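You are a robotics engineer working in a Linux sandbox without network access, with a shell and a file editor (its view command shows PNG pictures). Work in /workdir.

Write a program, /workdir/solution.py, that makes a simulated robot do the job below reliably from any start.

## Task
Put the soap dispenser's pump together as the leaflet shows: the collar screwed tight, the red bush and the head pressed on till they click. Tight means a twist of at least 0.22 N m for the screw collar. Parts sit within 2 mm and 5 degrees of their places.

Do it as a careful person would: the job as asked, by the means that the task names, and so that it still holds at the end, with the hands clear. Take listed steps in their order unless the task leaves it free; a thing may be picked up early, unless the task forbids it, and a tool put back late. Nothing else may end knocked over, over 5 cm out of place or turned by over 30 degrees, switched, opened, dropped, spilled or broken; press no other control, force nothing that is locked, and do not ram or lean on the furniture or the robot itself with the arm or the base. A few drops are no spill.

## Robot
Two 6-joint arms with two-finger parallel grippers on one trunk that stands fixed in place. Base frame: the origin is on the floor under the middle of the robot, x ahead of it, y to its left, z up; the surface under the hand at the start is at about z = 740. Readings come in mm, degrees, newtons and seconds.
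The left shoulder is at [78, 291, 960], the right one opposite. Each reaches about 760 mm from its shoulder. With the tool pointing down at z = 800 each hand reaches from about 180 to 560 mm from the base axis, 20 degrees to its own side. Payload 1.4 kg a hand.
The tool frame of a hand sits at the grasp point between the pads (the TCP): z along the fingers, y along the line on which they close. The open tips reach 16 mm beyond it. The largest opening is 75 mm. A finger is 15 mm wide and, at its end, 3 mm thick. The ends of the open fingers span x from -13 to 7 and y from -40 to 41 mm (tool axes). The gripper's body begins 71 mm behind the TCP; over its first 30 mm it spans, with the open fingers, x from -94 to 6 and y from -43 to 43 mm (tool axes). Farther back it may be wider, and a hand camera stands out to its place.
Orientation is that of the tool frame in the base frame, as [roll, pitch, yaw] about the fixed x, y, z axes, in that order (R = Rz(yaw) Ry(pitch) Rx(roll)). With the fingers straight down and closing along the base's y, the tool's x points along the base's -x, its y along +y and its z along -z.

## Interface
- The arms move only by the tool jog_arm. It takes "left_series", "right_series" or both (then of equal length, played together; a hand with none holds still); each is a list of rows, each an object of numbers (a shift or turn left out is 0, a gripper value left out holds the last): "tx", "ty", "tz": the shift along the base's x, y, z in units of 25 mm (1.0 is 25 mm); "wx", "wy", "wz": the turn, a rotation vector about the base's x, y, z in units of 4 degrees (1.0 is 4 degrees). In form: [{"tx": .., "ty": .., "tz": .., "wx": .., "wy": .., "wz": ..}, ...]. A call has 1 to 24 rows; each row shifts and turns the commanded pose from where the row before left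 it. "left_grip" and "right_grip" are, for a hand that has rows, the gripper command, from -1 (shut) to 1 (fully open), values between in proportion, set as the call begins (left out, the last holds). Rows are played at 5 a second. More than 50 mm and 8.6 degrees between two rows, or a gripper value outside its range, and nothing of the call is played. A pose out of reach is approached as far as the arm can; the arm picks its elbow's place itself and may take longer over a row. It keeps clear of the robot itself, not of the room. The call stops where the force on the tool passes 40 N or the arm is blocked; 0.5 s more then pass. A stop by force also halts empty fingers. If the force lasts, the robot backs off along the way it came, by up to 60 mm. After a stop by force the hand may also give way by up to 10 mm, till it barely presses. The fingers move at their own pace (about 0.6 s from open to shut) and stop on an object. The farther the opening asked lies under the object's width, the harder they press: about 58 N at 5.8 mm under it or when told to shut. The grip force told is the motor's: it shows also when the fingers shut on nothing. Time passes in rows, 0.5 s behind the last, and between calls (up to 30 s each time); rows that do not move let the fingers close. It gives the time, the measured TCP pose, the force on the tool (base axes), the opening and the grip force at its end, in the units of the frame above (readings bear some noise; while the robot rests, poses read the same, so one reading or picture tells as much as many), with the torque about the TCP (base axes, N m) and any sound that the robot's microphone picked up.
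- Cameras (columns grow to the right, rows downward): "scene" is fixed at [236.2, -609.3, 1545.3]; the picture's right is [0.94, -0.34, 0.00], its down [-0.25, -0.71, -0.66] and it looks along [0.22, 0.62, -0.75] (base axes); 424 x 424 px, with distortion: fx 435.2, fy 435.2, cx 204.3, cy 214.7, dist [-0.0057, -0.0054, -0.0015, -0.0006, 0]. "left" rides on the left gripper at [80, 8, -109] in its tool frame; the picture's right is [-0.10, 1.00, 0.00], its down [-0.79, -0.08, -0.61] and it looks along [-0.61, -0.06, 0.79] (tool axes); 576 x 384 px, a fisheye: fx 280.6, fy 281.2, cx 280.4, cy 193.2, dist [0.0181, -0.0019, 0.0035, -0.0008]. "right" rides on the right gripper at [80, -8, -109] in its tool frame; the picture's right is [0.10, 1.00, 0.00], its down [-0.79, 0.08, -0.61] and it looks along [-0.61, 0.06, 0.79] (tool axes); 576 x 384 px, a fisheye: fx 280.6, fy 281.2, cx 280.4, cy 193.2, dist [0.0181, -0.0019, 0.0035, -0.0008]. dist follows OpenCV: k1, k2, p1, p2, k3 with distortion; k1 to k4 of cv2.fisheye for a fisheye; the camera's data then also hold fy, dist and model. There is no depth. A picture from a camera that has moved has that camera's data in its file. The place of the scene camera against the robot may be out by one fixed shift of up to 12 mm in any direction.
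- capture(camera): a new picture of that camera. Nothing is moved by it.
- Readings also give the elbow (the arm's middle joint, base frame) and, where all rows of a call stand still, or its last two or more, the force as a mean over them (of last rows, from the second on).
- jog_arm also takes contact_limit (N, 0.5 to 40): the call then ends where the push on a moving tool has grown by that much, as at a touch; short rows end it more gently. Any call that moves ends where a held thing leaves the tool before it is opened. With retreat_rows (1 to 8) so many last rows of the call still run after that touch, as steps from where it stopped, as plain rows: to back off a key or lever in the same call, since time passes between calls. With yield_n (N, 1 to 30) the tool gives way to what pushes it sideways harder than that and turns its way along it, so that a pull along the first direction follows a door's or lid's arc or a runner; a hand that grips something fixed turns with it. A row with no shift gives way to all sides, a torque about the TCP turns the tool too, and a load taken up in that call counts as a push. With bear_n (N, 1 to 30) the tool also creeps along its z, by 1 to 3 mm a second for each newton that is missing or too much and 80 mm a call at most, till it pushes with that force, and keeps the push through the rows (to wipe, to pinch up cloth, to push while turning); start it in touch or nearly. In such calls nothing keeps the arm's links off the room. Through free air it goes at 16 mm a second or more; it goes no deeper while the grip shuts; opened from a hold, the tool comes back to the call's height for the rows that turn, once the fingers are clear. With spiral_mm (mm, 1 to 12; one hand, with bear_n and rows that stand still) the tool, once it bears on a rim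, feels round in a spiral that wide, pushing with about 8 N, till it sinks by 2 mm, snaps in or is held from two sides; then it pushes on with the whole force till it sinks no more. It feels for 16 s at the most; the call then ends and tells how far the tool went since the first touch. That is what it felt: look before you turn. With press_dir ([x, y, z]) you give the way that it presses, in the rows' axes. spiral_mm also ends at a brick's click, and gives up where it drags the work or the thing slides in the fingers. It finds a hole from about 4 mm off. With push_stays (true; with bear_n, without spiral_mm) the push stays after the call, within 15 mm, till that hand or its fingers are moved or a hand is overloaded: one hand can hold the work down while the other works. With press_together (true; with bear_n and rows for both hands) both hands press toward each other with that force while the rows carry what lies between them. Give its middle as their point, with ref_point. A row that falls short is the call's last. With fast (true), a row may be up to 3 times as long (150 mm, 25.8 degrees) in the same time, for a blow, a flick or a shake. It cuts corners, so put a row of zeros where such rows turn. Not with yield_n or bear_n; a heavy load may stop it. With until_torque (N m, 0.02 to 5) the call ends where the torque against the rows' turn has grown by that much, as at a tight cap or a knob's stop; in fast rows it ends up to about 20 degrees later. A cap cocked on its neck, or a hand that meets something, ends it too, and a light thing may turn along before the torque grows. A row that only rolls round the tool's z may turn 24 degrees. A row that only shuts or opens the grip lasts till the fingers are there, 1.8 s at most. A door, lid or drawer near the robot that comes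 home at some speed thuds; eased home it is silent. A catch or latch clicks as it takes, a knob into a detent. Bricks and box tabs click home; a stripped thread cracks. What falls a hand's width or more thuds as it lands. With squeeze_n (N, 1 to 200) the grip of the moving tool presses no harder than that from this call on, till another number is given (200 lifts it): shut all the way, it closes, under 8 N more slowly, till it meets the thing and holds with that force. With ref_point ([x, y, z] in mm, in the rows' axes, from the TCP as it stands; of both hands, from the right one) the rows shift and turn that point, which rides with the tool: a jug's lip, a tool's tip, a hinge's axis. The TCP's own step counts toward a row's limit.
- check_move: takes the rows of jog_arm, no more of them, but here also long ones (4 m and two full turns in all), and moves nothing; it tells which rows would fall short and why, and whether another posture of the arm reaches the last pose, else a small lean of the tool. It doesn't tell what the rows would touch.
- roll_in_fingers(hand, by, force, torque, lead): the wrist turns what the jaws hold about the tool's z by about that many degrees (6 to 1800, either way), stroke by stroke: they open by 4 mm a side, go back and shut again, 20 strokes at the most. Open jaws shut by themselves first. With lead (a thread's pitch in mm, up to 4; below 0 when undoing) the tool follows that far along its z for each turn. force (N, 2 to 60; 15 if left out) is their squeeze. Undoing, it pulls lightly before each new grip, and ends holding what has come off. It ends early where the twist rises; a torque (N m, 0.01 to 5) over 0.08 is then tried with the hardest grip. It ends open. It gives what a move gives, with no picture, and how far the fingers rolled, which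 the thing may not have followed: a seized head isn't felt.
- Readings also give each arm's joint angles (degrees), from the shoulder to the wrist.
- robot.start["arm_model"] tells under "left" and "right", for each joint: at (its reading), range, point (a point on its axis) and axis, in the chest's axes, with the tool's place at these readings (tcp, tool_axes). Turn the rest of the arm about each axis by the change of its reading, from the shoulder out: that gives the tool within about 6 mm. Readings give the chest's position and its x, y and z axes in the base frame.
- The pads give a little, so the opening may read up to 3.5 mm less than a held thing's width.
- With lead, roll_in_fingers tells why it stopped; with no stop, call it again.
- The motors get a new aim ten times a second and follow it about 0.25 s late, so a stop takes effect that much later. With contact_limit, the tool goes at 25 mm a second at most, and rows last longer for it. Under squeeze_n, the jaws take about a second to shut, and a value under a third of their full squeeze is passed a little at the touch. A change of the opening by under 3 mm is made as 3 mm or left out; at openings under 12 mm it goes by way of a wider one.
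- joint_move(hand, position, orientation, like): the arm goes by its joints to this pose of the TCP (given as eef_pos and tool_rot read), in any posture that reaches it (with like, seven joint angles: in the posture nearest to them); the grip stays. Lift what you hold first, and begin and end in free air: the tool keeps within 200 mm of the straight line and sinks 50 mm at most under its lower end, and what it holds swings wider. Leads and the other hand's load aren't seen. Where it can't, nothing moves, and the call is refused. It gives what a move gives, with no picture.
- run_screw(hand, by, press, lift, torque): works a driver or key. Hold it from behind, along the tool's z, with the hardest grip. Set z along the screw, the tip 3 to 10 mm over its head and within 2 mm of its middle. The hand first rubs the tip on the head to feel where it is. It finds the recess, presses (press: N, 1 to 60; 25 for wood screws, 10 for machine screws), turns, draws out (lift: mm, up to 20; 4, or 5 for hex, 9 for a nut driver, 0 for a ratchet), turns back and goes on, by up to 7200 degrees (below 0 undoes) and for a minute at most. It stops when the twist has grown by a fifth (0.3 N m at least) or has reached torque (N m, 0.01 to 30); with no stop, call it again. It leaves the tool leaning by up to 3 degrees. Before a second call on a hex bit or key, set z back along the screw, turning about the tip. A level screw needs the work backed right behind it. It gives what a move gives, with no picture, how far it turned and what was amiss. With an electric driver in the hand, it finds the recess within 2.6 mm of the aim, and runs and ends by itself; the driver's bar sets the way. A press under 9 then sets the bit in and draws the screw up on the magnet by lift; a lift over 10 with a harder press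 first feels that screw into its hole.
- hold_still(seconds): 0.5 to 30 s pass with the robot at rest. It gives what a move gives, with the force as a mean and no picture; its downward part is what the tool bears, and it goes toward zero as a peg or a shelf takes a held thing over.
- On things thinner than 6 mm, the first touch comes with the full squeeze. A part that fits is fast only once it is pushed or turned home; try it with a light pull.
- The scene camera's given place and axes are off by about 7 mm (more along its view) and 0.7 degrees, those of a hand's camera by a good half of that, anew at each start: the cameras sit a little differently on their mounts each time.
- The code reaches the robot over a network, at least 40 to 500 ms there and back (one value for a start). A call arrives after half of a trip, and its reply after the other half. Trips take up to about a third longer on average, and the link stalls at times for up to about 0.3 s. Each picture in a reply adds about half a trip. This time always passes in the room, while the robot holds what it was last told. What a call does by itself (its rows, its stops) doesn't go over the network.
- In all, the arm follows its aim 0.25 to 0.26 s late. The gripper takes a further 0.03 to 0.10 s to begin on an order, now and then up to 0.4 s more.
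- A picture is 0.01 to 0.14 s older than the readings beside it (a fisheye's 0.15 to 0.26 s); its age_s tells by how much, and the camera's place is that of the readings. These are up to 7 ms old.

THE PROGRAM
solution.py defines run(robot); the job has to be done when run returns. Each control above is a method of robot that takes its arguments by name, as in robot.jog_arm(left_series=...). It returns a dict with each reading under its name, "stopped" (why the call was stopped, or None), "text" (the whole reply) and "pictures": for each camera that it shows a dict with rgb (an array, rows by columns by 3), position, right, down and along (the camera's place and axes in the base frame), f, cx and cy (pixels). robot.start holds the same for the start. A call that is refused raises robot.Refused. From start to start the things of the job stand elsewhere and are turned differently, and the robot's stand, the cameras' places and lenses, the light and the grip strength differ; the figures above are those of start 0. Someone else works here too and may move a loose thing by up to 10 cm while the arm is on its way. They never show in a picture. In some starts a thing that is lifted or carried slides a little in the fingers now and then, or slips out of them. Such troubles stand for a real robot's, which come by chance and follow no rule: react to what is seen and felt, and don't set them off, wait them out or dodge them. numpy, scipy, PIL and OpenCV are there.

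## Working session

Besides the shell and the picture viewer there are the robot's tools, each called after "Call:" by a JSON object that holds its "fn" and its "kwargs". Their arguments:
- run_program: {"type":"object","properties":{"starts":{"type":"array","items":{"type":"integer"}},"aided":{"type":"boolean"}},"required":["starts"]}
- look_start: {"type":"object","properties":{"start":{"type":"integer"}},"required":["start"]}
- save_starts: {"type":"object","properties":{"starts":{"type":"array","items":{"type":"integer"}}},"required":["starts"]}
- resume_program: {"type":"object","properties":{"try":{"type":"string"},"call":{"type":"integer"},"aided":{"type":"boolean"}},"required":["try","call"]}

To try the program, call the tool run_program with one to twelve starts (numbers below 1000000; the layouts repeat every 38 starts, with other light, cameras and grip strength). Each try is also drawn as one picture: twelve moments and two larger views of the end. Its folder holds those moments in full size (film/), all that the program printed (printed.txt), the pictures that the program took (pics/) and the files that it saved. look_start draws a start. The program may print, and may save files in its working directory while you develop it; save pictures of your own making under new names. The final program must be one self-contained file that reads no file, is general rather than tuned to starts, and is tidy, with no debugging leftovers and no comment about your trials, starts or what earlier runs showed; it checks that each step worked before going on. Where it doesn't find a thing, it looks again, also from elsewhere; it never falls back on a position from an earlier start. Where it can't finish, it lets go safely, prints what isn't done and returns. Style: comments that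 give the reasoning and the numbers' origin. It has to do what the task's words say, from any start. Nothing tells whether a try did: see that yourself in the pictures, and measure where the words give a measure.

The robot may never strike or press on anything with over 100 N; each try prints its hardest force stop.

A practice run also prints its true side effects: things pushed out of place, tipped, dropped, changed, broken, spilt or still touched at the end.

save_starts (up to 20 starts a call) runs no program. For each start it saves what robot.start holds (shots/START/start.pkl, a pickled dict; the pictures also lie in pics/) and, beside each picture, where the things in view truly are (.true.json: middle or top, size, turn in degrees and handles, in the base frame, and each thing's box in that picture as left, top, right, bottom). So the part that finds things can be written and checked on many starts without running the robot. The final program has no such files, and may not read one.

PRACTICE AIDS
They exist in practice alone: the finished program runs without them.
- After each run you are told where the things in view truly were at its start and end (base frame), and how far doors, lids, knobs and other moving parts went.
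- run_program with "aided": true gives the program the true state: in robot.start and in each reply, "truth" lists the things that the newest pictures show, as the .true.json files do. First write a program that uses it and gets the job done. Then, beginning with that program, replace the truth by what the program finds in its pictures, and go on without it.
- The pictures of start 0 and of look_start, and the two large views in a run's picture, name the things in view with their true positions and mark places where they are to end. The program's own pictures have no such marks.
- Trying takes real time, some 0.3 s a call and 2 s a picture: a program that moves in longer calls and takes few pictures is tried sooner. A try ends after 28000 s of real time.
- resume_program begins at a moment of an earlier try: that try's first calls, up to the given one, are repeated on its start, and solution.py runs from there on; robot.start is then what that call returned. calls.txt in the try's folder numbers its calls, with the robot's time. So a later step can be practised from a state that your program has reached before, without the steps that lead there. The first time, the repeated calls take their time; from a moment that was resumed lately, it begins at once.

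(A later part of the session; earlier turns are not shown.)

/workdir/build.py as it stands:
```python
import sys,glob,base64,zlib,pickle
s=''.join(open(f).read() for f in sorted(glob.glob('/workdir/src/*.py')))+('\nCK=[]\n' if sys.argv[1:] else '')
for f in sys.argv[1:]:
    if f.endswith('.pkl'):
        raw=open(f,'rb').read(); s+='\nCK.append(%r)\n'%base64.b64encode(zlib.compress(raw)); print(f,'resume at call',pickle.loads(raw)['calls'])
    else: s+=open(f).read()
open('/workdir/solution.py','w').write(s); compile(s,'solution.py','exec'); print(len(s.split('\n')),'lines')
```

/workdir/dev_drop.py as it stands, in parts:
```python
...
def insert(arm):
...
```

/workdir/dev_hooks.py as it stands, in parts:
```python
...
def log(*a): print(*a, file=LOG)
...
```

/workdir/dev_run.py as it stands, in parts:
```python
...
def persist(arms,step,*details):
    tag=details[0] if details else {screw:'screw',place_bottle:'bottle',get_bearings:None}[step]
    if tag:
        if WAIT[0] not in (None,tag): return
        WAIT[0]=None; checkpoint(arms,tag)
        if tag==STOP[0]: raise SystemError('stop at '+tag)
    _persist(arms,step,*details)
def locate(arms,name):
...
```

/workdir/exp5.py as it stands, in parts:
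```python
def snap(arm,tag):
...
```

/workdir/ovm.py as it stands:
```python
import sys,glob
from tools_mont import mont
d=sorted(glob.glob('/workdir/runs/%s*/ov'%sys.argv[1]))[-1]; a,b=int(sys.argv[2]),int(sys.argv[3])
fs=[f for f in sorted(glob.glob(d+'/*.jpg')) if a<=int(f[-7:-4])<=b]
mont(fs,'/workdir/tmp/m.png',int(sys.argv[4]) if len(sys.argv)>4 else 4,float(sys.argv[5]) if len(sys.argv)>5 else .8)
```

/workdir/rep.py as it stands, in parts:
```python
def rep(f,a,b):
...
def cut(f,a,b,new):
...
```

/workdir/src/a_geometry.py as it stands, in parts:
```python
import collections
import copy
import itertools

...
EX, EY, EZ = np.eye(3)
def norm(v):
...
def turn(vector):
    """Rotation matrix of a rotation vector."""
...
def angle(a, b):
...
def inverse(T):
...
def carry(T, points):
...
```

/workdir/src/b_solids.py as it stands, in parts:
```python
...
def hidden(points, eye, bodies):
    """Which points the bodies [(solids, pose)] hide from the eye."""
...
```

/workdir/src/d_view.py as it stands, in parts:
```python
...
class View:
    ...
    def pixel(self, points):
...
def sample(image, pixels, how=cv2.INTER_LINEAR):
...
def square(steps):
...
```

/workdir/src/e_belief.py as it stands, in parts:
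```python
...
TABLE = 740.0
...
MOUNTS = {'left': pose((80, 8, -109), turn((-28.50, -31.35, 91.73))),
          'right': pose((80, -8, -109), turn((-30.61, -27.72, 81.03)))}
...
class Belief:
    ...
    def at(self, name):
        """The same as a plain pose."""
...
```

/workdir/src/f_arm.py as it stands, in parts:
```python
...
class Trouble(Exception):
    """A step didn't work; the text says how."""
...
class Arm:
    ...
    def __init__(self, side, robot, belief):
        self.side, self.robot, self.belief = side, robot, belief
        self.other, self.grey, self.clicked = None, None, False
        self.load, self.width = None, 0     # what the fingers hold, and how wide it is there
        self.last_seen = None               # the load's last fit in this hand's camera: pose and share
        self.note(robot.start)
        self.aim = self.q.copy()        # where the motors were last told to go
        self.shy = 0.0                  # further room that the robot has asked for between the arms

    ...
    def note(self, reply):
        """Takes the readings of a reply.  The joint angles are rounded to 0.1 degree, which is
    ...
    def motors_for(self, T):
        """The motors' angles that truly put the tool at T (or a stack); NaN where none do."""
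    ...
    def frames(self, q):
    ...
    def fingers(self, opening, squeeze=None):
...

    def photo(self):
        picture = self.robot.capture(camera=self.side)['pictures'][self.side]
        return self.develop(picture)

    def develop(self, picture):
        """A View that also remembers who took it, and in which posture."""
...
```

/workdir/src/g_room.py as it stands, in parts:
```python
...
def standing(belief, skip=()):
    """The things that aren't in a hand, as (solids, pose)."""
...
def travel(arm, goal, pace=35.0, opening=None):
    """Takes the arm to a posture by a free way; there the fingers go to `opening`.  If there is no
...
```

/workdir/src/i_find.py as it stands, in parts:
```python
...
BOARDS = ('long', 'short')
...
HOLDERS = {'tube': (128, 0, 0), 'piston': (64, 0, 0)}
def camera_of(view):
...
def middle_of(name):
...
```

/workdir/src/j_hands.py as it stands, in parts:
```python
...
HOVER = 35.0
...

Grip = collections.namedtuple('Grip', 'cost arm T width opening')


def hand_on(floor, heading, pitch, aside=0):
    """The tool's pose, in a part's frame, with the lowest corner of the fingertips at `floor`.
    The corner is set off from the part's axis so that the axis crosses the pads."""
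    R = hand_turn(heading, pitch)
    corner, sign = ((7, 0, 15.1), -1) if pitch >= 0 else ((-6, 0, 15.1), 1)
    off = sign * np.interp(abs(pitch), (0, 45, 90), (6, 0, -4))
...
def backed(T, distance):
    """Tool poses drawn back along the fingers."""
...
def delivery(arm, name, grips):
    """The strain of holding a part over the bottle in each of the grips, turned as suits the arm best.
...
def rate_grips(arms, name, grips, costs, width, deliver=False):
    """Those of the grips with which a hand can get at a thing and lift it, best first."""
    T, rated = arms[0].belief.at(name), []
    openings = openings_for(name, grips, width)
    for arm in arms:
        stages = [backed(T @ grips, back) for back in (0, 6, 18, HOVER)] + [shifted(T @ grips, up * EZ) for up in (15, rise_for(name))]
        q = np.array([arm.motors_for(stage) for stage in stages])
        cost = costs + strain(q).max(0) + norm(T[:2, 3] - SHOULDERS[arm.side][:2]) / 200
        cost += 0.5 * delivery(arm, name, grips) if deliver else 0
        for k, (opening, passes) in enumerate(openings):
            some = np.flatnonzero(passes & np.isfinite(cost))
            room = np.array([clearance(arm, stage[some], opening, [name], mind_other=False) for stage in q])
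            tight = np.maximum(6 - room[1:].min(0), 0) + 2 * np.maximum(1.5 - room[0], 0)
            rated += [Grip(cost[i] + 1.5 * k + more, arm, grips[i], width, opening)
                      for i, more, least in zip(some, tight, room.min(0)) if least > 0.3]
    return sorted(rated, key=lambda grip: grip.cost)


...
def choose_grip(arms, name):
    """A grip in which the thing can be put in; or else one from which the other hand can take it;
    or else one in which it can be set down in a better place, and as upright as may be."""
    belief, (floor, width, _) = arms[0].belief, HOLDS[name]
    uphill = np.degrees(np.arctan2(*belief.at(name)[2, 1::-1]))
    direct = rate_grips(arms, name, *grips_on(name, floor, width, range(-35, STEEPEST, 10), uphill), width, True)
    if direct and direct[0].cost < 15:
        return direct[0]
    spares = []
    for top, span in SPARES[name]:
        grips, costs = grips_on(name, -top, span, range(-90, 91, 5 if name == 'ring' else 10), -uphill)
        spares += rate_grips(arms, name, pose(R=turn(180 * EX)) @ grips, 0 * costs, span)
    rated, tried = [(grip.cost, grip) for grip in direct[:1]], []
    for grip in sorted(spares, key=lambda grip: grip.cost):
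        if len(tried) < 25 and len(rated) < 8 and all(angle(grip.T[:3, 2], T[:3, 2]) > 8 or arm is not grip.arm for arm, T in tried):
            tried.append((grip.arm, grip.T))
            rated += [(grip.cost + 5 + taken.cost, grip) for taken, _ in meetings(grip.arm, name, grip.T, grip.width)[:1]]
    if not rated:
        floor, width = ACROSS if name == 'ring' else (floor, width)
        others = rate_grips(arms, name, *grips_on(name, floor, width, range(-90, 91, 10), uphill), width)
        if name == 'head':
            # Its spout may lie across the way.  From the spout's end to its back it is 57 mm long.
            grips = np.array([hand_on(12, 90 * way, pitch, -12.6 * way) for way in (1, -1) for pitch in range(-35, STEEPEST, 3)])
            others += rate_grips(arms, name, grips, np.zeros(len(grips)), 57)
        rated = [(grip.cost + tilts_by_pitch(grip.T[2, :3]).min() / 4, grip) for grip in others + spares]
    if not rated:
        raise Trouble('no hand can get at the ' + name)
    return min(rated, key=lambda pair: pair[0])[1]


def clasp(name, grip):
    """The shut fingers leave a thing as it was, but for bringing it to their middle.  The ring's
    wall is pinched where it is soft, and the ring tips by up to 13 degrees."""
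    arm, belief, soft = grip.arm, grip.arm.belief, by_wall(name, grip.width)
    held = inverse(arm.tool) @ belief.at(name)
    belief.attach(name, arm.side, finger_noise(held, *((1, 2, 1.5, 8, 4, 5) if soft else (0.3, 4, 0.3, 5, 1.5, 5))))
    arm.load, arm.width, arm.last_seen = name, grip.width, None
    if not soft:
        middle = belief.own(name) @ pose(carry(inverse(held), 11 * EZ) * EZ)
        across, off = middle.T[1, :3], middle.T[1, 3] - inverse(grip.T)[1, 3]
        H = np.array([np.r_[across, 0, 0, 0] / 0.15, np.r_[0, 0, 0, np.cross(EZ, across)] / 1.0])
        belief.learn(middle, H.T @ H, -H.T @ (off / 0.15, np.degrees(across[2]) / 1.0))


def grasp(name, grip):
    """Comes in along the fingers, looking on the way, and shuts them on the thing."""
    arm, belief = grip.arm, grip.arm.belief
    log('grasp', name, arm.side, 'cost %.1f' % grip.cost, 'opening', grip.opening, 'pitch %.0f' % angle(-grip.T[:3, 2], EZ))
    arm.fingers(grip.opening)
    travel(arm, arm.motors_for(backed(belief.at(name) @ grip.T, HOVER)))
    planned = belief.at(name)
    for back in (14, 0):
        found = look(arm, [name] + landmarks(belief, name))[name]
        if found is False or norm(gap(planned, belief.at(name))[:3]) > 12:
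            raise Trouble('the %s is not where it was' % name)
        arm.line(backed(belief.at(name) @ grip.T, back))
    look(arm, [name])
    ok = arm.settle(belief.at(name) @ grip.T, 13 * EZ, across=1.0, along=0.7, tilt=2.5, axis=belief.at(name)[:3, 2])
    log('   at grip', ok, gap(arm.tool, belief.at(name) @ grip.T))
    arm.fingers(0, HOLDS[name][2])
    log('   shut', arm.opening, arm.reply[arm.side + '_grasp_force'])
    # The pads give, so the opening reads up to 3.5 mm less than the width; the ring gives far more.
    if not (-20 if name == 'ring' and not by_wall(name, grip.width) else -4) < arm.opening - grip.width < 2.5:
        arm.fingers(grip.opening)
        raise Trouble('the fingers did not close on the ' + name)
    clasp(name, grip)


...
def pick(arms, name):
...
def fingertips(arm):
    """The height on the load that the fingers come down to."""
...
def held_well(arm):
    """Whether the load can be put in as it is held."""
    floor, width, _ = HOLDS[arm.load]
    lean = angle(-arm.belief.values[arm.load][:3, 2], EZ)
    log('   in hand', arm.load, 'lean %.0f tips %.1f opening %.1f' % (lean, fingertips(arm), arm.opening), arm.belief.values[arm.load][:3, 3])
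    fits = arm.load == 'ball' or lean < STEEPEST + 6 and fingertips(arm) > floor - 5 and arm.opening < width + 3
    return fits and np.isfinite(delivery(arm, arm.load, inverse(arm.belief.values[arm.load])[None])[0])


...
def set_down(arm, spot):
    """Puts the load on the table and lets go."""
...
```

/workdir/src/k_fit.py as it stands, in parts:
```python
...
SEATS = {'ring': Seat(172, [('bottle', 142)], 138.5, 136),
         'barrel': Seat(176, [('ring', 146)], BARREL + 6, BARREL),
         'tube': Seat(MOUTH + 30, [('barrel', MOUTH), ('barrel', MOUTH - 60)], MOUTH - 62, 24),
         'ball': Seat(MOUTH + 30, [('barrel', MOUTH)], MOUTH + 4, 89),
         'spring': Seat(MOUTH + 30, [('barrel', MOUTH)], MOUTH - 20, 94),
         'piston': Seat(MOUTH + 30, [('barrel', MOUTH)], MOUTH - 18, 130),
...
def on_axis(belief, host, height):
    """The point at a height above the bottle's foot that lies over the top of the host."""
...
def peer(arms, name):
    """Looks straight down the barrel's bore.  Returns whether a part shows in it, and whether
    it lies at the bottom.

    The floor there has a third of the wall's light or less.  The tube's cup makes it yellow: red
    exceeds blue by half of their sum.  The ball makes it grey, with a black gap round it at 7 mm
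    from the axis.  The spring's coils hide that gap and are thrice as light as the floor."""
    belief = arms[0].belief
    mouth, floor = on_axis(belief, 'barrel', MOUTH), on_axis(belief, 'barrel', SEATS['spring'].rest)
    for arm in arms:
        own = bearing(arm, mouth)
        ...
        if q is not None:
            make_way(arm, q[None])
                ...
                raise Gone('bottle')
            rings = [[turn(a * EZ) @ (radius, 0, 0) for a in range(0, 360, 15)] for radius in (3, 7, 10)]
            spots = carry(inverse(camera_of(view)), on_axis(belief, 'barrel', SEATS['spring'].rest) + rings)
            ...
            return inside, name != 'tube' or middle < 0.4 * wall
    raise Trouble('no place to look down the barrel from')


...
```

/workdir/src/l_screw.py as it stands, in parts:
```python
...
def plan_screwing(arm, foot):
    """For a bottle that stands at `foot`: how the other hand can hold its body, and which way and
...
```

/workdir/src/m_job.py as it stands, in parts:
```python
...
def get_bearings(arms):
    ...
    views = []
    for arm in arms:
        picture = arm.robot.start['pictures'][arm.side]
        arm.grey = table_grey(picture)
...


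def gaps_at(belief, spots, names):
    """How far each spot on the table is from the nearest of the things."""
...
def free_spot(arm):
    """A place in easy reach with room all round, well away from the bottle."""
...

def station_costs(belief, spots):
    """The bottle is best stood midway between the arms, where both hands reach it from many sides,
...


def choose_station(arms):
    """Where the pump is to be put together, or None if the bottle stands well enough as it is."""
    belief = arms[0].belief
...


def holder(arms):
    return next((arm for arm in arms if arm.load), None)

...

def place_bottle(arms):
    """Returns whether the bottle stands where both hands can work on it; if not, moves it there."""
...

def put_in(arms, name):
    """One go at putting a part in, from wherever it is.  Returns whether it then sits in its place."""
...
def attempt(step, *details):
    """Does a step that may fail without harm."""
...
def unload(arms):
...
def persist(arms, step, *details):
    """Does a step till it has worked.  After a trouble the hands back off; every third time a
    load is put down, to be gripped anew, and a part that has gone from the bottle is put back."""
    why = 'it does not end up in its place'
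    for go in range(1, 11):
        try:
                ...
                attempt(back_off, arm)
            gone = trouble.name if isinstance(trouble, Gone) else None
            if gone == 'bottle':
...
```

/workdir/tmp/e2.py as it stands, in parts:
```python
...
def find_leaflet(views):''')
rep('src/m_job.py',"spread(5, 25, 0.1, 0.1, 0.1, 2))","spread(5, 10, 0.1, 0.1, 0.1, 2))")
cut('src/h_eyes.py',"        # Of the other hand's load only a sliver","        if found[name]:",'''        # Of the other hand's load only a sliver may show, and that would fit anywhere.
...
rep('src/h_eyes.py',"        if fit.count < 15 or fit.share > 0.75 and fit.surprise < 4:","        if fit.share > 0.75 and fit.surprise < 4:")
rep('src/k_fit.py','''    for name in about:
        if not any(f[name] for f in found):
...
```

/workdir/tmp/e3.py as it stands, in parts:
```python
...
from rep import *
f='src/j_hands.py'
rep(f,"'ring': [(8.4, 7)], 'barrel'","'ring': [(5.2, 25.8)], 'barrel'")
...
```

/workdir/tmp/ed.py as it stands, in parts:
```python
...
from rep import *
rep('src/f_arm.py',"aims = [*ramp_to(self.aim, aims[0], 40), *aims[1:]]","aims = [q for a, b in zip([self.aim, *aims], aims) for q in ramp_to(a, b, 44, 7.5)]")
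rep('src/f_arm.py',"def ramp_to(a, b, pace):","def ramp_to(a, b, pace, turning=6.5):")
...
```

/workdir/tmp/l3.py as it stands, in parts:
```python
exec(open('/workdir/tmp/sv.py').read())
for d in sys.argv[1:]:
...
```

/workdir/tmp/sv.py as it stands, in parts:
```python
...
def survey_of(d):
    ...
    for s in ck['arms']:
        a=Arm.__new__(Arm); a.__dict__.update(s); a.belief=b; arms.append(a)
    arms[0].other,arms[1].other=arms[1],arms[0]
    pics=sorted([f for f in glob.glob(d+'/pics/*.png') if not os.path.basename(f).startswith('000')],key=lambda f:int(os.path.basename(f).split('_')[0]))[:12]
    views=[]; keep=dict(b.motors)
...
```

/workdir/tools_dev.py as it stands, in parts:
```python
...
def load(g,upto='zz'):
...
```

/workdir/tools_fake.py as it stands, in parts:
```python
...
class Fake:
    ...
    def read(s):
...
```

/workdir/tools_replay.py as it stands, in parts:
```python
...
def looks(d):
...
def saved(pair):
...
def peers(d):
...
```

View /workdir/tmp/m.png

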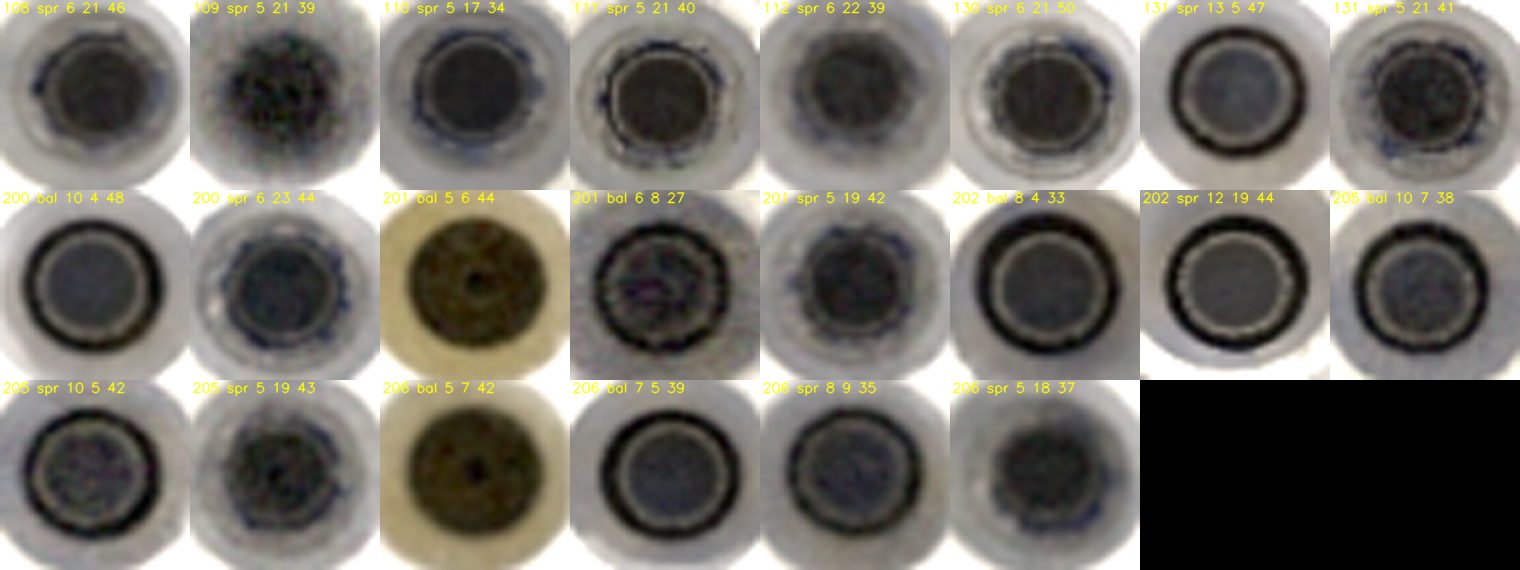

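```bash
cd /workdir; cat > tmp/p10.py <<'EOF'
import sys; sys.path.insert(0,'/workdir')
import numpy as np, tools_dev, pickle, cv2, itertools
np.set_printoptions(suppress=True,precision=2,linewidth=200)
tools_dev.load(globals()); exec(open('/workdir/tools_replay.py').read())
R={0:[],1:[]}
for d in sorted(glob.glob('/workdir/runs/04[6-9]*')+glob.glob('/workdir/runs/05[0124]*')):
    if not os.path.exists(d+'/log.txt'): continue
    L=looks(d); P=list(peers(d))
    for i,(k,name) in enumerate(P):
        if name=='tube' or k not in L: continue
        try: s=saved(L[k])
        except Exception: continue
        B=s['things']['barrel']; v=s['view']; bot=s['things']['bottle']; top=carry(B,[0,0,80.2]); c=np.r_[top[:2],bot[2,3]+94]
        ring=lambda r: sample(v.rgb,v.pixel(carry(inverse(s['camera']),c+np.array([[turn(a*EZ)@(x,0,0) for a in range(0,360,15)] for x in r]))))
        col=ring((3,7,10)); (red,_,blue),(m,e,w)=col[0].mean(0),np.median(col.mean(2),1)
        if (red-blue)/(red+blue+2)>.25: continue
        g=np.median(ring((6,6.5,7,7.5,8,8.5)).mean(2).min(0)); g2=np.median(ring((6.5,7,7.5,8)).mean(2).mean(0))
        inside=name=='spring' and not any(n=='spring' for _,n in P[i+1:]) and '054_start202' not in d
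        R[int(inside)].append((e/m,m/w,g/m,g2/m,(e+1)/(m+1)))
for k in R: a=np.array(R[k]); print(k,len(a)); print(np.percentile(a,[0,3,50,97,100],axis=0))
EOF
python3 tmp/p10.py
```

```text
0 49
[[0.14 0.18 0.08 0.56 0.2 ]
 [0.21 0.2  0.12 0.62 0.28]
 [0.47 0.26 0.31 0.94 0.52]
 [1.24 0.31 0.7  1.34 1.22]
 [1.28 1.1  0.83 1.51 1.25]]
1 43
[[0.98 0.11 0.82 1.   0.98]
 [2.56 0.11 1.56 2.96 2.4 ]
 [3.52 0.13 2.2  4.13 3.12]
 [4.77 0.2  2.8  5.24 4.09]
 [5.2  1.   2.86 5.45 4.47]]
```

```bash
cd /workdir; python3 ovm.py 054_start205 216 221 6 0.6
```

```text
(no output)
```

View /workdir/tmp/m.png

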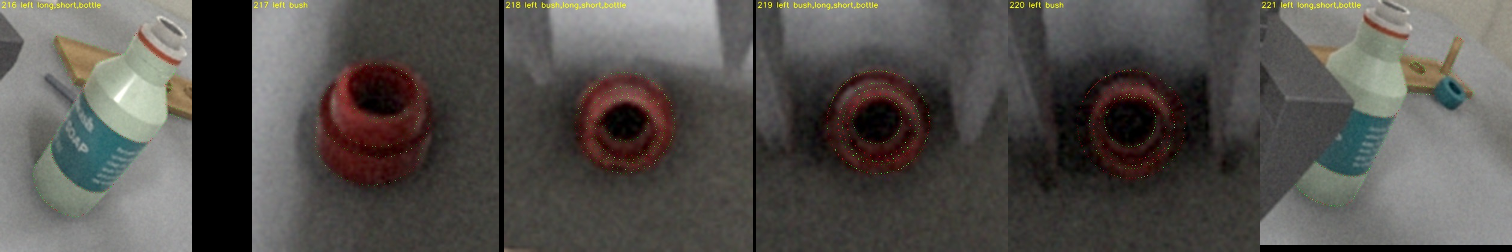

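```bash
cd /workdir; for s in 200 201 202 205 206; do echo "== $s"; sed -n '/CHECKPOINT ring/,/CHECKPOINT barrel/p' runs/054_start$s/log.txt | grep -E "^DROP|ring    belief|^grasp|shut|in hand|landing|  down|TROUBLE|SEATED|swing.*True|dipped|  in \[" | sed 's/belief.*tilt/t/; s/sd.*truth//; s/  */ /g; s/\[ */[/g' | cut -c1-70 | tr '\n' '|' | cut -c1-2300; echo; done
```

```text
== 200
 ring t 60.3 [373.0, -322.0, 754.0] 61 [734.0, 773.0]|grasp ring right cost 4.4 opening 21 pitch 25| shut 4.5 11.8| in hand ring lean 25 tips 6.2 opening 4.5 [-6.57 -13.49 21.76]|DROP ring [358.37 -228.73 847.18]|TROUBLE ('ring',) DROP ring|SEATED ring False| ring t 0.0 [362.0, -224.0, 745.0] 0 [740.0, 750.0]|grasp ring right cost 1.8 opening 21 pitch 15| shut 5.9 12.9| in hand ring lean 16 tips 6.1 opening 5.9 [3.65 -12.51 22.45]|DROP ring [392.12 -125.55 855.98]|TROUBLE ('ring',) DROP ring|SEATED ring False| ring t 180.0 [358.0, -110.0, 745.0] 180 [740.0, 750.0]|grasp ring right cost 3.8 opening 39.8 pitch 130| shut 15.1 10.2| landing -57 tilt 74 drop 38| landing -57 tilt 74 drop 38| down [318.04 -206.52 787.49] tilt 74 [-0.4 -0.7 1.4]| ring t 0.0 [310.0, -190.0, 745.0] 0 [740.0, 750.0]|grasp ring right cost 1.5 opening 21 pitch 15| shut 6.2 27.6| in hand ring lean 15 tips 5.6 opening 6.2 [3.19 -12.92 21.74]| in hand ring lean 16 tips 6.5 opening 6.2 [2.6 -13.02 22.9 ]| dipped [-0.12 -0.15 -4. ] [-3.1 -2.7 -0.6]| in [-0.12 -0.15 -0.5 ] [-3.1 -2.7 -0.6]|SEATED ring True| ring t 0.3 [338.0, -52.0, 881.0] 0 [876.0, 886.0]|

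== 201
 ring t 0.0 [597.0, -441.0, 745.0] 0 [740.0, 750.0]|grasp ring right cost 3.7 opening 21 pitch 25| shut 3.9 16.4| in hand ring lean 28 tips 8.1 opening 3.9 [8.41 -13.76 22.92]|DROP ring [521.48 -198.27 913.26]|TROUBLE ('ring',) DROP ring|SEATED ring False| ring t 0.0 [522.0, -202.0, 757.0] 0 [752.0, 762.0]|grasp ring right cost 2.5 opening 21 pitch 15| shut 6.4 34.2| in hand ring lean 16 tips 4.0 opening 6.4 [2.61 -12.65 20.41]|DROP ring [518.11 -193. 786.82]|TROUBLE ('ring',) DROP ring|SEATED ring False| ring t 0.0 [520.0, -194.0, 757.0] 0 [752.0, 762.0]|grasp ring right cost 2.4 opening 21 pitch 15| shut 6.4 9.8| in hand ring lean 19 tips 4.6 opening 6.4 [3.82 13. 20.23]| in hand ring lean 19 tips 4.9 opening 6.4 [3.58 13.11 20.68]| dipped [-0.42 -0.52 -2.6 ] [-0.6 -0.9 0. ]| in [-0.42 -0.52 0.9 ] [-0.6 -0.9 0. ]|SEATED ring True| ring t 0.1 [350.0, -6.0, 881.0] 0 [876.0, 886.0]|

== 202
 ring t 0.0 [430.0, -341.0, 745.0] 0 [740.0, 750.0]|grasp ring right cost 2.0 opening 21 pitch 15| shut 6.1 31.7| in hand ring lean 16 tips 4.5 opening 6.1 [3.53 -12.74 20.45]|DROP ring [431.53 -97.46 911.76]|TROUBLE ('ring',) DROP ring|SEATED ring False| ring t 180.0 [499.0, -85.0, 745.0] 180 [740.0, 750.0]|grasp ring right cost 2.6 opening 39.8 pitch 130| shut 13.0 7.7| landing -57 tilt 73 drop 39| landing -57 tilt 73 drop 39| down [371.98 -214.61 788.67] tilt 73 [-1.5 1.3 1.8]| ring t 0.0 [377.0, -223.0, 745.0] 0 [740.0, 750.0]|grasp ring right cost 1.8 opening 21 pitch 15| shut 6.2 14.7| in hand ring lean 17 tips 4.5 opening 6.2 [2.87 12.89 20.67]|DROP ring [428.44 -38.76 926.94]|TROUBLE ('ring',) DROP ring|SEATED ring False| ring t 0.0 [457.0, -194.0, 745.0] 0 [740.0, 750.0]|grasp ring right cost 2.2 opening 21 pitch 15| shut 6.2 12.9| in hand ring lean 17 tips 4.8 opening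 6.2 [3.7 12.9 20.67]| in hand ring lean 17 tips 6.3 opening 6.2 [2.61 13.41 22.45]| dipped [-0.04 -0.18 -1.43] [-0.7 -1. -0.2]| dipped [-0.08 -0.75 -3.84] [-3.6 -3.5 0.1]| in [-0.08 -0.75 -0.34] [-3.6 -3.5 0.1]|SEATED ring True| ring t 0.4 [359.0, -1.0, 881.0] 0 [876.0, 886.0]|

== 205
 ring t 0.0 [408.0, -60.0, 745.0] 0 [740.0, 750.0]|grasp ring right cost 2.4 opening 21 pitch 15|TROUBLE ('ring',) the ring is not where it was| ring t 0.0 [331.0, -80.0, 745.0] 0 [740.0, 750.0]|grasp ring right cost 2.1 opening 21 pitch 15| shut 6.2 12.1| in hand ring lean 16 tips 4.0 opening 6.2 [4.47 12.35 19.85]|DROP ring [346.06 -72.66 873.01]|TROUBLE ('ring',) DROP ring|SEATED ring False| ring t 180.0 [352.0, -123.0, 745.0] 180 [740.0, 750.0]|grasp ring left cost 3.2 opening 39.8 pitch 130| shut 12.4 8.4| landing -57 tilt 73 drop 39| landing -57 tilt 73 drop 39| down [369.43 213.79 789.87] tilt 73 [-0.6 -0.4 1.4]| ring t 0.0 [379.0, 222.0, 745.0] 0 [740.0, 750.0]|grasp ring left cost 1.7 opening 21 pitch 15| shut 6.2 38.2| in hand ring lean 15 tips 5.6 opening 6.2 [2.15 13.05 21.88]|DROP ring [368.9 186.83 836.72]|TROUBLE ('ring',) DROP ring|SEATED ring False| ring t 0.0 [365.0, 160.0, 745.0] 0 [740.0, 750.0]|grasp ring left cost 1.8 opening 21 pitch 15| shut 6.2 29.7| in hand ring lean 15 tips 5.3 opening 6.2 [2.7 -12.77 21.47]| in hand ring lean 16 tips 5.0 opening 6.2 [2.9 -12.74 21.22]| dipped [-0.18 0.25 -1.54] [-3.2 2.9 0.1]| dipped [0.05 0.18 -4.54] [-4.1 3.7 -0.2]| in [0.05 0.18 -1.04] [-4.1 3.7 -0.2]|SEATED ring True| ring t 0.5 [349.0, 13.0, 881.0] 0 [876.0, 886.0]|

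== 206
 ring t 0.0 [415.0, -35.0, 745.0] 0 [740.0, 750.0]|grasp ring right cost 2.3 opening 21 pitch 15| shut 6.1 13.1| in hand ring lean 11 tips 6.3 opening 6.1 [1.63 13.59 21.99]|DROP ring [390.35 -47.56 849.39]|TROUBLE ('ring',) DROP ring|SEATED ring False| ring t 0.0 [427.0, -43.0, 745.0] 0 [740.0, 750.0]|grasp ring right cost 2.4 opening 21 pitch 15| shut 6.1 13.4| in hand ring lean 15 tips 4.9 opening 6.1 [3.01 12.5 21.18]|DROP ring [392.94 -61.47 878.9 ]|TROUBLE ('ring',) DROP ring|SEATED ring False| ring t 0.0 [398.0, -63.0, 745.0] 0 [740.0, 750.0]|grasp ring right cost 2.8 opening 21 pitch 5| shut 7.2 20.5| in hand ring lean 8 tips 2.9 opening 7.2 [-0.37 12.5 18.82]| in hand ring lean 8 tips 2.6 opening 6.8 [-0.19 12.45 18.59]| dipped [0.2 -0.19 -0.55] [-1.5 -1. 0.3]| in [0.2 -0.19 2.95] [-1.5 -1. 0.3]|SEATED ring False|SEATED ring False| ring t 0.0 [280.0, -263.0, 745.0] 0 [740.0, 750.0]|grasp ring right cost 1.8 opening 21 pitch 5| shut 7.6 31.3| in hand ring lean 3 tips 6.1 opening 7.6 [-2.26 12.25 21.52]| in hand ring lean 1 tips 5.7 opening 7.6 [-1.72 12.1 21.15]| dipped [-0.28 -0.06 -2.88] [-1.5 -0.6 0.8]| in [-0.28 -0.06 0.62] [-1.5 -0.6 0.8]|SEATED ring True| ring t 0.9 [327.0, -52.0, 881.0] 0 [876.0, 886.0]|
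```

```bash
cd /workdir; cat > tmp/t1.py <<'EOF'
import glob,re,collections
S=collections.defaultdict(list)
for d in sorted(glob.glob('/workdir/runs/049*')+glob.glob('/workdir/runs/05*')):
    tips=None; done=False
    for l in open(d+'/log.txt'):
        w=l.split()
        if w[:2]==['in','hand']: tips=(w[2],float(w[6]),int(w[4])); done=False
        elif w[:1]==['in']: done=True
        elif w[:1]==['SEATED'] and done and tips and tips[0]==w[1]: S[w[1]].append((tips[1],w[2]=='True',tips[2],d[-12:].replace('start',''))); done=False
for k,v in S.items():
    v.sort(); print(k,len(v),'lowest',[(a,int(b)) for a,b,_,_ in v[:8]],'failed',[(a,c,d) for a,b,c,d in v if not b])
EOF
python3 tmp/t1.py | cut -c1-400
```

```text
ring 38 lowest [(2.6, 0), (3.4, 1), (3.7, 1), (3.8, 1), (3.8, 1), (3.9, 1), (4.3, 1), (4.4, 1)] failed [(2.6, 8, '054_206'), (14.9, 19, '052_113')]
barrel 36 lowest [(62.7, 1), (63.0, 1), (63.6, 1), (63.6, 1), (63.9, 1), (64.0, 1), (64.0, 1), (64.1, 1)] failed []
tube 36 lowest [(61.6, 1), (61.7, 1), (61.9, 1), (62.0, 1), (62.1, 1), (62.5, 1), (62.6, 1), (62.7, 1)] failed [(63.7, 15, 's/049_8')]
ball 36 lowest [(1.0, 1), (1.3, 1), (1.5, 1), (1.5, 1), (1.5, 1), (1.5, 1), (1.6, 1), (1.6, 1)] failed []
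spring 34 lowest [(19.3, 1), (19.8, 1), (20.1, 1), (20.5, 1), (20.6, 1), (20.7, 1), (20.7, 1), (20.7, 1)] failed []
piston 34 lowest [(49.7, 1), (50.2, 0), (50.4, 0), (50.6, 1), (50.8, 1), (50.9, 1), (51.5, 1), (51.6, 1)] failed [(50.2, 15, '054_202'), (50.4, 13, '/050_23')]
bush 32 lowest [(5.0, 1), (5.9, 1), (6.0, 1), (6.4, 1), (6.6, 0), (6.7, 1), (6.8, 1), (6.9, 1)] failed [(6.6, 16, 's/049_5')]
collar 32 lowest [(3.8, 1), (4.8, 1), (5.6, 1), (6.0, 1), (6.2, 1), (6.7, 1), (6.9, 1), (7.1, 1)] failed []
head 32 lowest [(9.2, 1), (11.6, 1), (11.6, 1), (11.8, 1), (11.9, 1), (12.0, 1), (12.1, 1), (12.4, 1)] failed []
```

```bash
cd /workdir; grep -n "def hidden" -A16 src/b_solids.py src/d_view.py | cut -d- -f2- | head -24; cat > tmp/e4.py <<'EOF'
import sys; sys.path.insert(0,'/workdir')
from rep import *
f='src/j_hands.py'
rep(f,'''Grip = collections.namedtuple('Grip', 'cost arm T width opening')
''','''Grip = collections.namedtuple('Grip', 'cost arm T width opening')


class Hemmed(Trouble):
    def __init__(self, name):
        super().__init__('no hand can get at the ' + name)
        self.name = name
''')
rep(f,"raise Trouble('no hand can get at the ' + name)","raise Hemmed(name)")
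rep(f,'''        cost += 0.5 * delivery(arm, name, grips) if deliver else 0
''','''        cost += 0.5 * delivery(arm, name, grips) if deliver else 0
        # The camera should see the thing on the way in, and a grip that has just failed is shunned.
        eyes = (stages[1] @ MOUNTS[arm.side])[:, :3, 3]
        cost += 3 * hidden(eyes, carry(T, middle_of(name)), standing(arm.belief, [name]))
        for span, facing in arm.missed:
            cost += 2 * (span == width) + 5 * (angle(stages[0][:, :3, 0], facing) < 30)
''')
rep(f,'''    arm.fingers(grip.opening)
    travel(arm, arm.motors_for(backed(belief.at(name) @ grip.T, HOVER)))
    planned = belief.at(name)
''','''    planned = belief.at(name)
    arm.missed.append((grip.width, (planned @ grip.T)[:3, 0]))
    arm.fingers(grip.opening)
    travel(arm, arm.motors_for(backed(planned @ grip.T, HOVER)))
''')
rep(f,'''    arm.load, arm.width, arm.last_seen = name, grip.width, None
''','''    arm.load, arm.width, arm.last_seen = name, grip.width, None
    arm.missed, arm.other.missed = [], []
''')
rep(f,"fingertips(arm) > floor - 5 and","fingertips(arm) > max(floor - 5, 3.2) and")
rep('src/f_arm.py','''        self.note(robot.start)
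''','''        self.missed = []                    # grips since the last that held: width and the tool's x axis
        self.note(robot.start)
''')
f='src/k_fit.py'
cut(f,"    The floor there has a third of the wall's light","    belief = arms[0].belief\n    mouth, floor",'''    The floor there has a third of the wall's light or less.  The tube's cup makes it yellow: red
    exceeds blue by half of their sum.  The ball makes it grey, with a black gap round it between 6
    and 8.5 mm from the axis.  The spring's coils hide that gap: even the darkest of them are twice
    as light as the floor."""
''')
cut(f,"            rings = [[turn(a * EZ)","    raise Trouble('no place to look down",'''            rings = [[turn(a * EZ) @ (radius, 0, 0) for a in range(0, 360, 15)] for radius in (3, *np.arange(6, 9, 0.5), 10)]
            spots = carry(inverse(camera_of(view)), on_axis(belief, 'barrel', SEATS['spring'].rest) + rings)
            colours = sample(view.rgb, view.pixel(spots))
            (red, _, blue), light = colours[0].mean(0), colours.mean(2)
            middle, darkest, wall = np.median([light[0], light[1:-1].min(0), light[-1]], 1)
            yellow, deep = (red - blue) / (red + blue + 2) > 0.25, middle < 0.4 * wall
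            log('   peer', name, '%.2f' % ((red - blue) / (red + blue + 2)), middle, darkest, wall)
            return {'tube': yellow, 'ball': deep and not yellow, 'spring': deep and darkest > 1.15 * middle}[name], deep
''')
f='src/m_job.py'
cut(f,'def station_costs(belief, spots):','def holder(arms):','''def station_costs(belief, spots, shunned):
    """The bottle is best stood midway between the arms, where both hands reach it from many sides,
    with room for them between it and the boards and parts; and twice that from the shunned parts."""
    boards, parts = gaps_at(belief, spots, BOARDS), gaps_at(belief, spots, SEATS)
    return (norm((spots - (355, 0)) * (1.3, 1)) + 3 * np.maximum(75 - parts, 0) + 2 * np.maximum(60 - boards, 0)
            + 3 * np.maximum(150 - gaps_at(belief, spots, shunned), 0) + 1000 * (boards < 38) + 1000 * (parts < 40))


def choose_station(arms, shunned):
    """Where the pump is to be put together, or None if the bottle stands well enough as it is."""
    belief = arms[0].belief
    T = belief.at('bottle')
    spots = np.vstack([T[:2, 3], square(np.arange(-140, 141, 10.0)) + (440, 0)])
    cost = station_costs(belief, spots, shunned)
    cost[0] += -50 if belief.frames['bottle'] == 'room' and T[2, 2] > 0.99 and T[2, 3] < TABLE + 4 else np.inf
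    best = np.inf, None
    for _ in range(12):
        k = cost.argmin()
        if cost[k] + 80 < best[0]:
            screwing = min(plan_screwing(arm, np.r_[spots[k], TABLE])[0] for arm in arms)
            log('station', spots[k], cost[k], screwing)
            best = min(best, (cost[k] + 20 * screwing, k), key=lambda option: option[0])
            cost[norm(spots - spots[k]) < 25] = np.inf
    if best[0] > 1000:
        raise Trouble('no room on the table to work on the bottle')
    return spots[best[1]] if best[1] else None


''')
rep(f,"def place_bottle(arms):","def place_bottle(arms, *shunned):")
rep(f,"choose_station(arms)\n","choose_station(arms, shunned)\n")
rep(f,'''def put_in(arms, name):''','''def clear_round(arms, name):
    """Moves one thing away that hems a part in.  Being tall, the bottle does so from farther off;
    it is left alone once the collar covers its neck.  So are the parts that stand in holders."""
    belief = arms[0].belief
    spot = carry(belief.at(name), middle_of(name))[None, :2]
    gaps = {other: gaps_at(belief, spot, [other])[0] - 50 * (other == 'bottle') for other in ('bottle', *SEATS)
            if other != name and not (other in HOLDERS and other in belief.values and belief.at(other)[2, 2] > 0.9)}
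    for other in sorted((other for other in gaps if gaps[other] < 50), key=gaps.get):
        log('clear', name, other, gaps[other])
        if other != 'bottle':
            locate(arms, other)
            with contextlib.suppress(Hemmed):
                arm = pick(arms, other)
                set_down(arm, free_spot(arm))
                return locate(arms, other)
        elif belief.frames.get('collar') != 'bottle' and choose_station(arms, [name]) is not None:
            return persist(arms, place_bottle, name)


def put_in(arms, name):''')
rep(f,'''            gone = trouble.name if''','''            if isinstance(trouble, Hemmed) and go > 1 and belief.frames.get(trouble.name) == 'room':
                attempt(clear_round, arms, trouble.name)
                unload(arms)
            gone = trouble.name if''')
rep(f,'''    why = 'it does not end up in its place'
''','''    belief, why = arms[0].belief, 'it does not end up in its place'
''')
rep('src/a_geometry.py','import copy\n','import contextlib\nimport copy\n')
rep('dev_run.py',"    tag=details[0] if details else {screw:'screw',place_bottle:'bottle',get_bearings:None}[step]\n    if tag:","    tag=details[0] if step is put_in else {screw:'screw',place_bottle:'bottle',get_bearings:None}[step]\n    if tag and sys._getframe(1).f_code.co_name=='run':")
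rep('dev_run.py',"a.__dict__.update(s)","a.__dict__.update({'missed':[],**s})")
rep('tmp/sv.py',"a.__dict__.update(s)","a.__dict__.update({'missed':[],**s})")
EOF
python3 tmp/e4.py
```

```text
src/b_solids.py:141:def hidden(points, eye, bodies):
142-    """Which points the bodies [(solids, pose)] hide from the eye."""
143-    out = np.zeros(len(points), bool)
144-    for solids, T in bodies:
145-        back = inverse(T)
146-        P, e = carry(back, points), carry(back, eye)
147-        sight = unit(P - e)
148-        for solid in solids:
149-            near = ~out & (norm(np.cross(sight, solid.middle - e)) < solid.extent)
150-            if near.any():
151-                out[near] = solid.blocks(P[near], e)
152-    return out
```

```bash
cd /workdir; python3 - <<'EOF'
from rep import *
rep('src/m_job.py',"picture = arm.robot.start['pictures'][arm.side]","picture = arm.snap()")
rep('src/f_arm.py','''    def photo(self):
        picture = self.robot.capture(camera=self.side)['pictures'][self.side]
        return self.develop(picture)
''','''    def snap(self):
        return self.robot.capture(camera=self.side)['pictures'][self.side]

    def photo(self):
        return self.develop(self.snap())
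''')
rep('tmp/sv.py',"int(os.path.basename(f).split('_')[0]))[:12]","int(os.path.basename(f).split('_')[0]))[2*(int(d.split('runs/')[1][:3])>54):][:12]")
EOF
echo "STOP[0]='barrel'" > dev_stop.py; python3 build.py dev_hooks.py dev_run.py dev_stop.py; for s in 203 204 207; do tail -2 runs/054_start$s/calls.txt | cut -c1-100; done
```

```text
2793 lines
233 476.9 s jog_arm
234 479.4 s jog_arm
165 413.8 s jog_arm
166 416.1 s jog_arm
224 527.5 s jog_arm
225 531.8 s jog_arm
```

Call:
{"fn": "resume_program", "kwargs": {"try": "054_start207", "call": 225, "aided": true}}

```text
start 207: the program ran to its end; ended at 805 s after 142 calls; force stops 0; side effects: none; picture: runs/055_start207/film.png
truly, at the start (base frame, mm): soap dispenser middle [665.0, 121.0, 811.0], turned 171.0 degrees; seal ring middle [545.0, -71.0, 745.0], turned -108.0 degrees; pump barrel middle [574.0, 306.0, 780.0], turned 30.0 degrees; dip tube middle [436.0, -361.0, 789.0], turned -89.0 degrees; valve ball middle [416.0, 261.0, 746.0], turned 103.0 degrees; pump spring middle [398.0, -238.0, 770.0], turned 34.0 degrees; pump piston middle [435.0, -297.0, 785.0], turned -89.0 degrees; guide bush middle [577.0, 89.0, 747.0], turned 138.0 degrees; screw collar middle [365.0, -419.0, 751.0], turned -32.0 degrees; pump head middle [492.0, 336.0, 753.0], turned -2.0 degrees; drying board middle [505.0, 150.0, 771.0], turned -90.0 degrees; drying board middle [434.0, -233.0, 777.0], turned -89.0 degrees
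truly, at the end (base frame, mm): soap dispenser middle [319.0, -43.0, 811.0], turned 141.0 degrees; seal ring middle [318.0, -43.0, 881.0], turned 50.0 degrees; pump barrel middle [574.0, 306.0, 780.0], turned 30.0 degrees; dip tube middle [436.0, -361.0, 789.0], turned -89.0 degrees; pump spring middle [398.0, -238.0, 770.0], turned 34.0 degrees; pump piston middle [435.0, -297.0, 785.0], turned -89.0 degrees; guide bush middle [577.0, 89.0, 747.0], turned 138.0 degrees; screw collar middle [365.0, -419.0, 751.0], turned -32.0 degrees; pump head middle [492.0, 336.0, 753.0], turned -2.0 degrees; drying board middle [434.0, -233.0, 777.0], turned -89.0 degrees; drying board middle [505.0, 150.0, 771.0], turned -90.0 degrees; leaflet middle [746.0, -145.0, 873.0], turned -88.0 degrees
FAILED line 2781, in persist
    if tag==STOP[0]: raise SystemError('stop at '+tag)
                     ^^^^^^^^^^^^^^^^^^^^^^^^^^^^^^^^^
SystemError: stop at barrel
```

Call:
{"fn": "resume_program", "kwargs": {"try": "054_start204", "call": 166, "aided": true}}

```text
start 204: the program ran to its end; ended at 1131 s after 365 calls; force stops 0; side effects: none; picture: runs/056_start204/film.png
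truly, at the start (base frame, mm): soap dispenser middle [532.0, -76.0, 811.0], turned 1.0 degrees; seal ring middle [449.0, -166.0, 751.0], turned 132.0 degrees; pump barrel middle [560.0, 131.0, 753.0], turned 85.0 degrees; dip tube middle [432.0, -459.0, 789.0], turned -83.0 degrees; pump spring middle [526.0, -494.0, 758.0], turned -123.0 degrees; pump piston middle [424.0, -395.0, 785.0], turned -83.0 degrees; guide bush middle [527.0, -6.0, 747.0], turned -54.0 degrees; screw collar middle [358.0, 76.0, 751.0], turned -21.0 degrees; pump head middle [375.0, -101.0, 753.0], turned -133.0 degrees; drying board middle [451.0, 102.0, 771.0], turned -92.0 degrees; drying board middle [416.0, -332.0, 777.0], turned -83.0 degrees
truly, at the end (base frame, mm): soap dispenser middle [335.0, -6.0, 811.0], turned 33.0 degrees; seal ring middle [334.0, -5.0, 885.0], turned -49.0 degrees; pump barrel middle [560.0, 131.0, 753.0], turned 85.0 degrees; dip tube middle [432.0, -459.0, 789.0], turned -83.0 degrees; valve ball middle [542.0, 19.0, 746.0], turned -9.0 degrees; pump spring middle [526.0, -494.0, 758.0], turned -123.0 degrees; pump piston middle [424.0, -396.0, 785.0], turned -83.0 degrees; guide bush middle [527.0, -6.0, 747.0], turned -54.0 degrees; screw collar middle [353.0, 103.0, 751.0], turned -25.0 degrees; pump head middle [458.0, -56.0, 753.0], turned -153.0 degrees; drying board middle [451.0, 102.0, 771.0], turned -92.0 degrees; drying board middle [416.0, -332.0, 777.0], turned -83.0 degrees; leaflet middle [737.0, -199.0, 873.0], turned -87.0 degrees
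FAILED line 2781, in persist
    if tag==STOP[0]: raise SystemError('stop at '+tag)
                     ^^^^^^^^^^^^^^^^^^^^^^^^^^^^^^^^^
SystemError: stop at barrel
```

Call:
{"fn": "resume_program", "kwargs": {"try": "054_start203", "call": 234, "aided": true}}

```text
start 203: the program ran to its end; ended at 784 s after 148 calls; force stops 0; side effects: none; picture: runs/057_start203/film.png
truly, at the start (base frame, mm): soap dispenser middle [432.0, 34.0, 811.0], turned 10.0 degrees; seal ring middle [555.0, 111.0, 745.0], turned 18.0 degrees; pump barrel middle [547.0, 370.0, 780.0], turned -112.0 degrees; dip tube middle [421.0, -309.0, 789.0], turned -81.0 degrees; valve ball middle [554.0, 214.0, 746.0], turned -44.0 degrees; pump spring middle [557.0, -221.0, 758.0], turned 101.0 degrees; pump piston middle [410.0, -246.0, 785.0], turned -81.0 degrees; guide bush middle [419.0, 329.0, 747.0], turned 23.0 degrees; screw collar middle [336.0, -26.0, 759.0], turned 82.0 degrees; pump head middle [314.0, 309.0, 753.0], turned 37.0 degrees; drying board middle [361.0, 274.0, 771.0], turned -92.0 degrees; drying board middle [400.0, -182.0, 777.0], turned -81.0 degrees
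truly, at the end (base frame, mm): soap dispenser middle [385.0, 54.0, 811.0], turned 4.0 degrees; seal ring middle [385.0, 54.0, 881.0], turned -51.0 degrees; pump barrel middle [547.0, 370.0, 780.0], turned -112.0 degrees; dip tube middle [421.0, -309.0, 789.0], turned -81.0 degrees; valve ball middle [554.0, 214.0, 746.0], turned -44.0 degrees; pump spring middle [557.0, -221.0, 758.0], turned 101.0 degrees; pump piston middle [410.0, -246.0, 785.0], turned -81.0 degrees; guide bush middle [419.0, 329.0, 747.0], turned 23.0 degrees; screw collar middle [336.0, -26.0, 759.0], turned 82.0 degrees; pump head middle [314.0, 309.0, 753.0], turned 37.0 degrees; drying board middle [361.0, 274.0, 771.0], turned -92.0 degrees; drying board middle [400.0, -182.0, 777.0], turned -81.0 degrees; leaflet middle [758.0, 68.0, 873.0], turned -100.0 degrees
FAILED line 2781, in persist
    if tag==STOP[0]: raise SystemError('stop at '+tag)
                     ^^^^^^^^^^^^^^^^^^^^^^^^^^^^^^^^^
SystemError: stop at barrel
```

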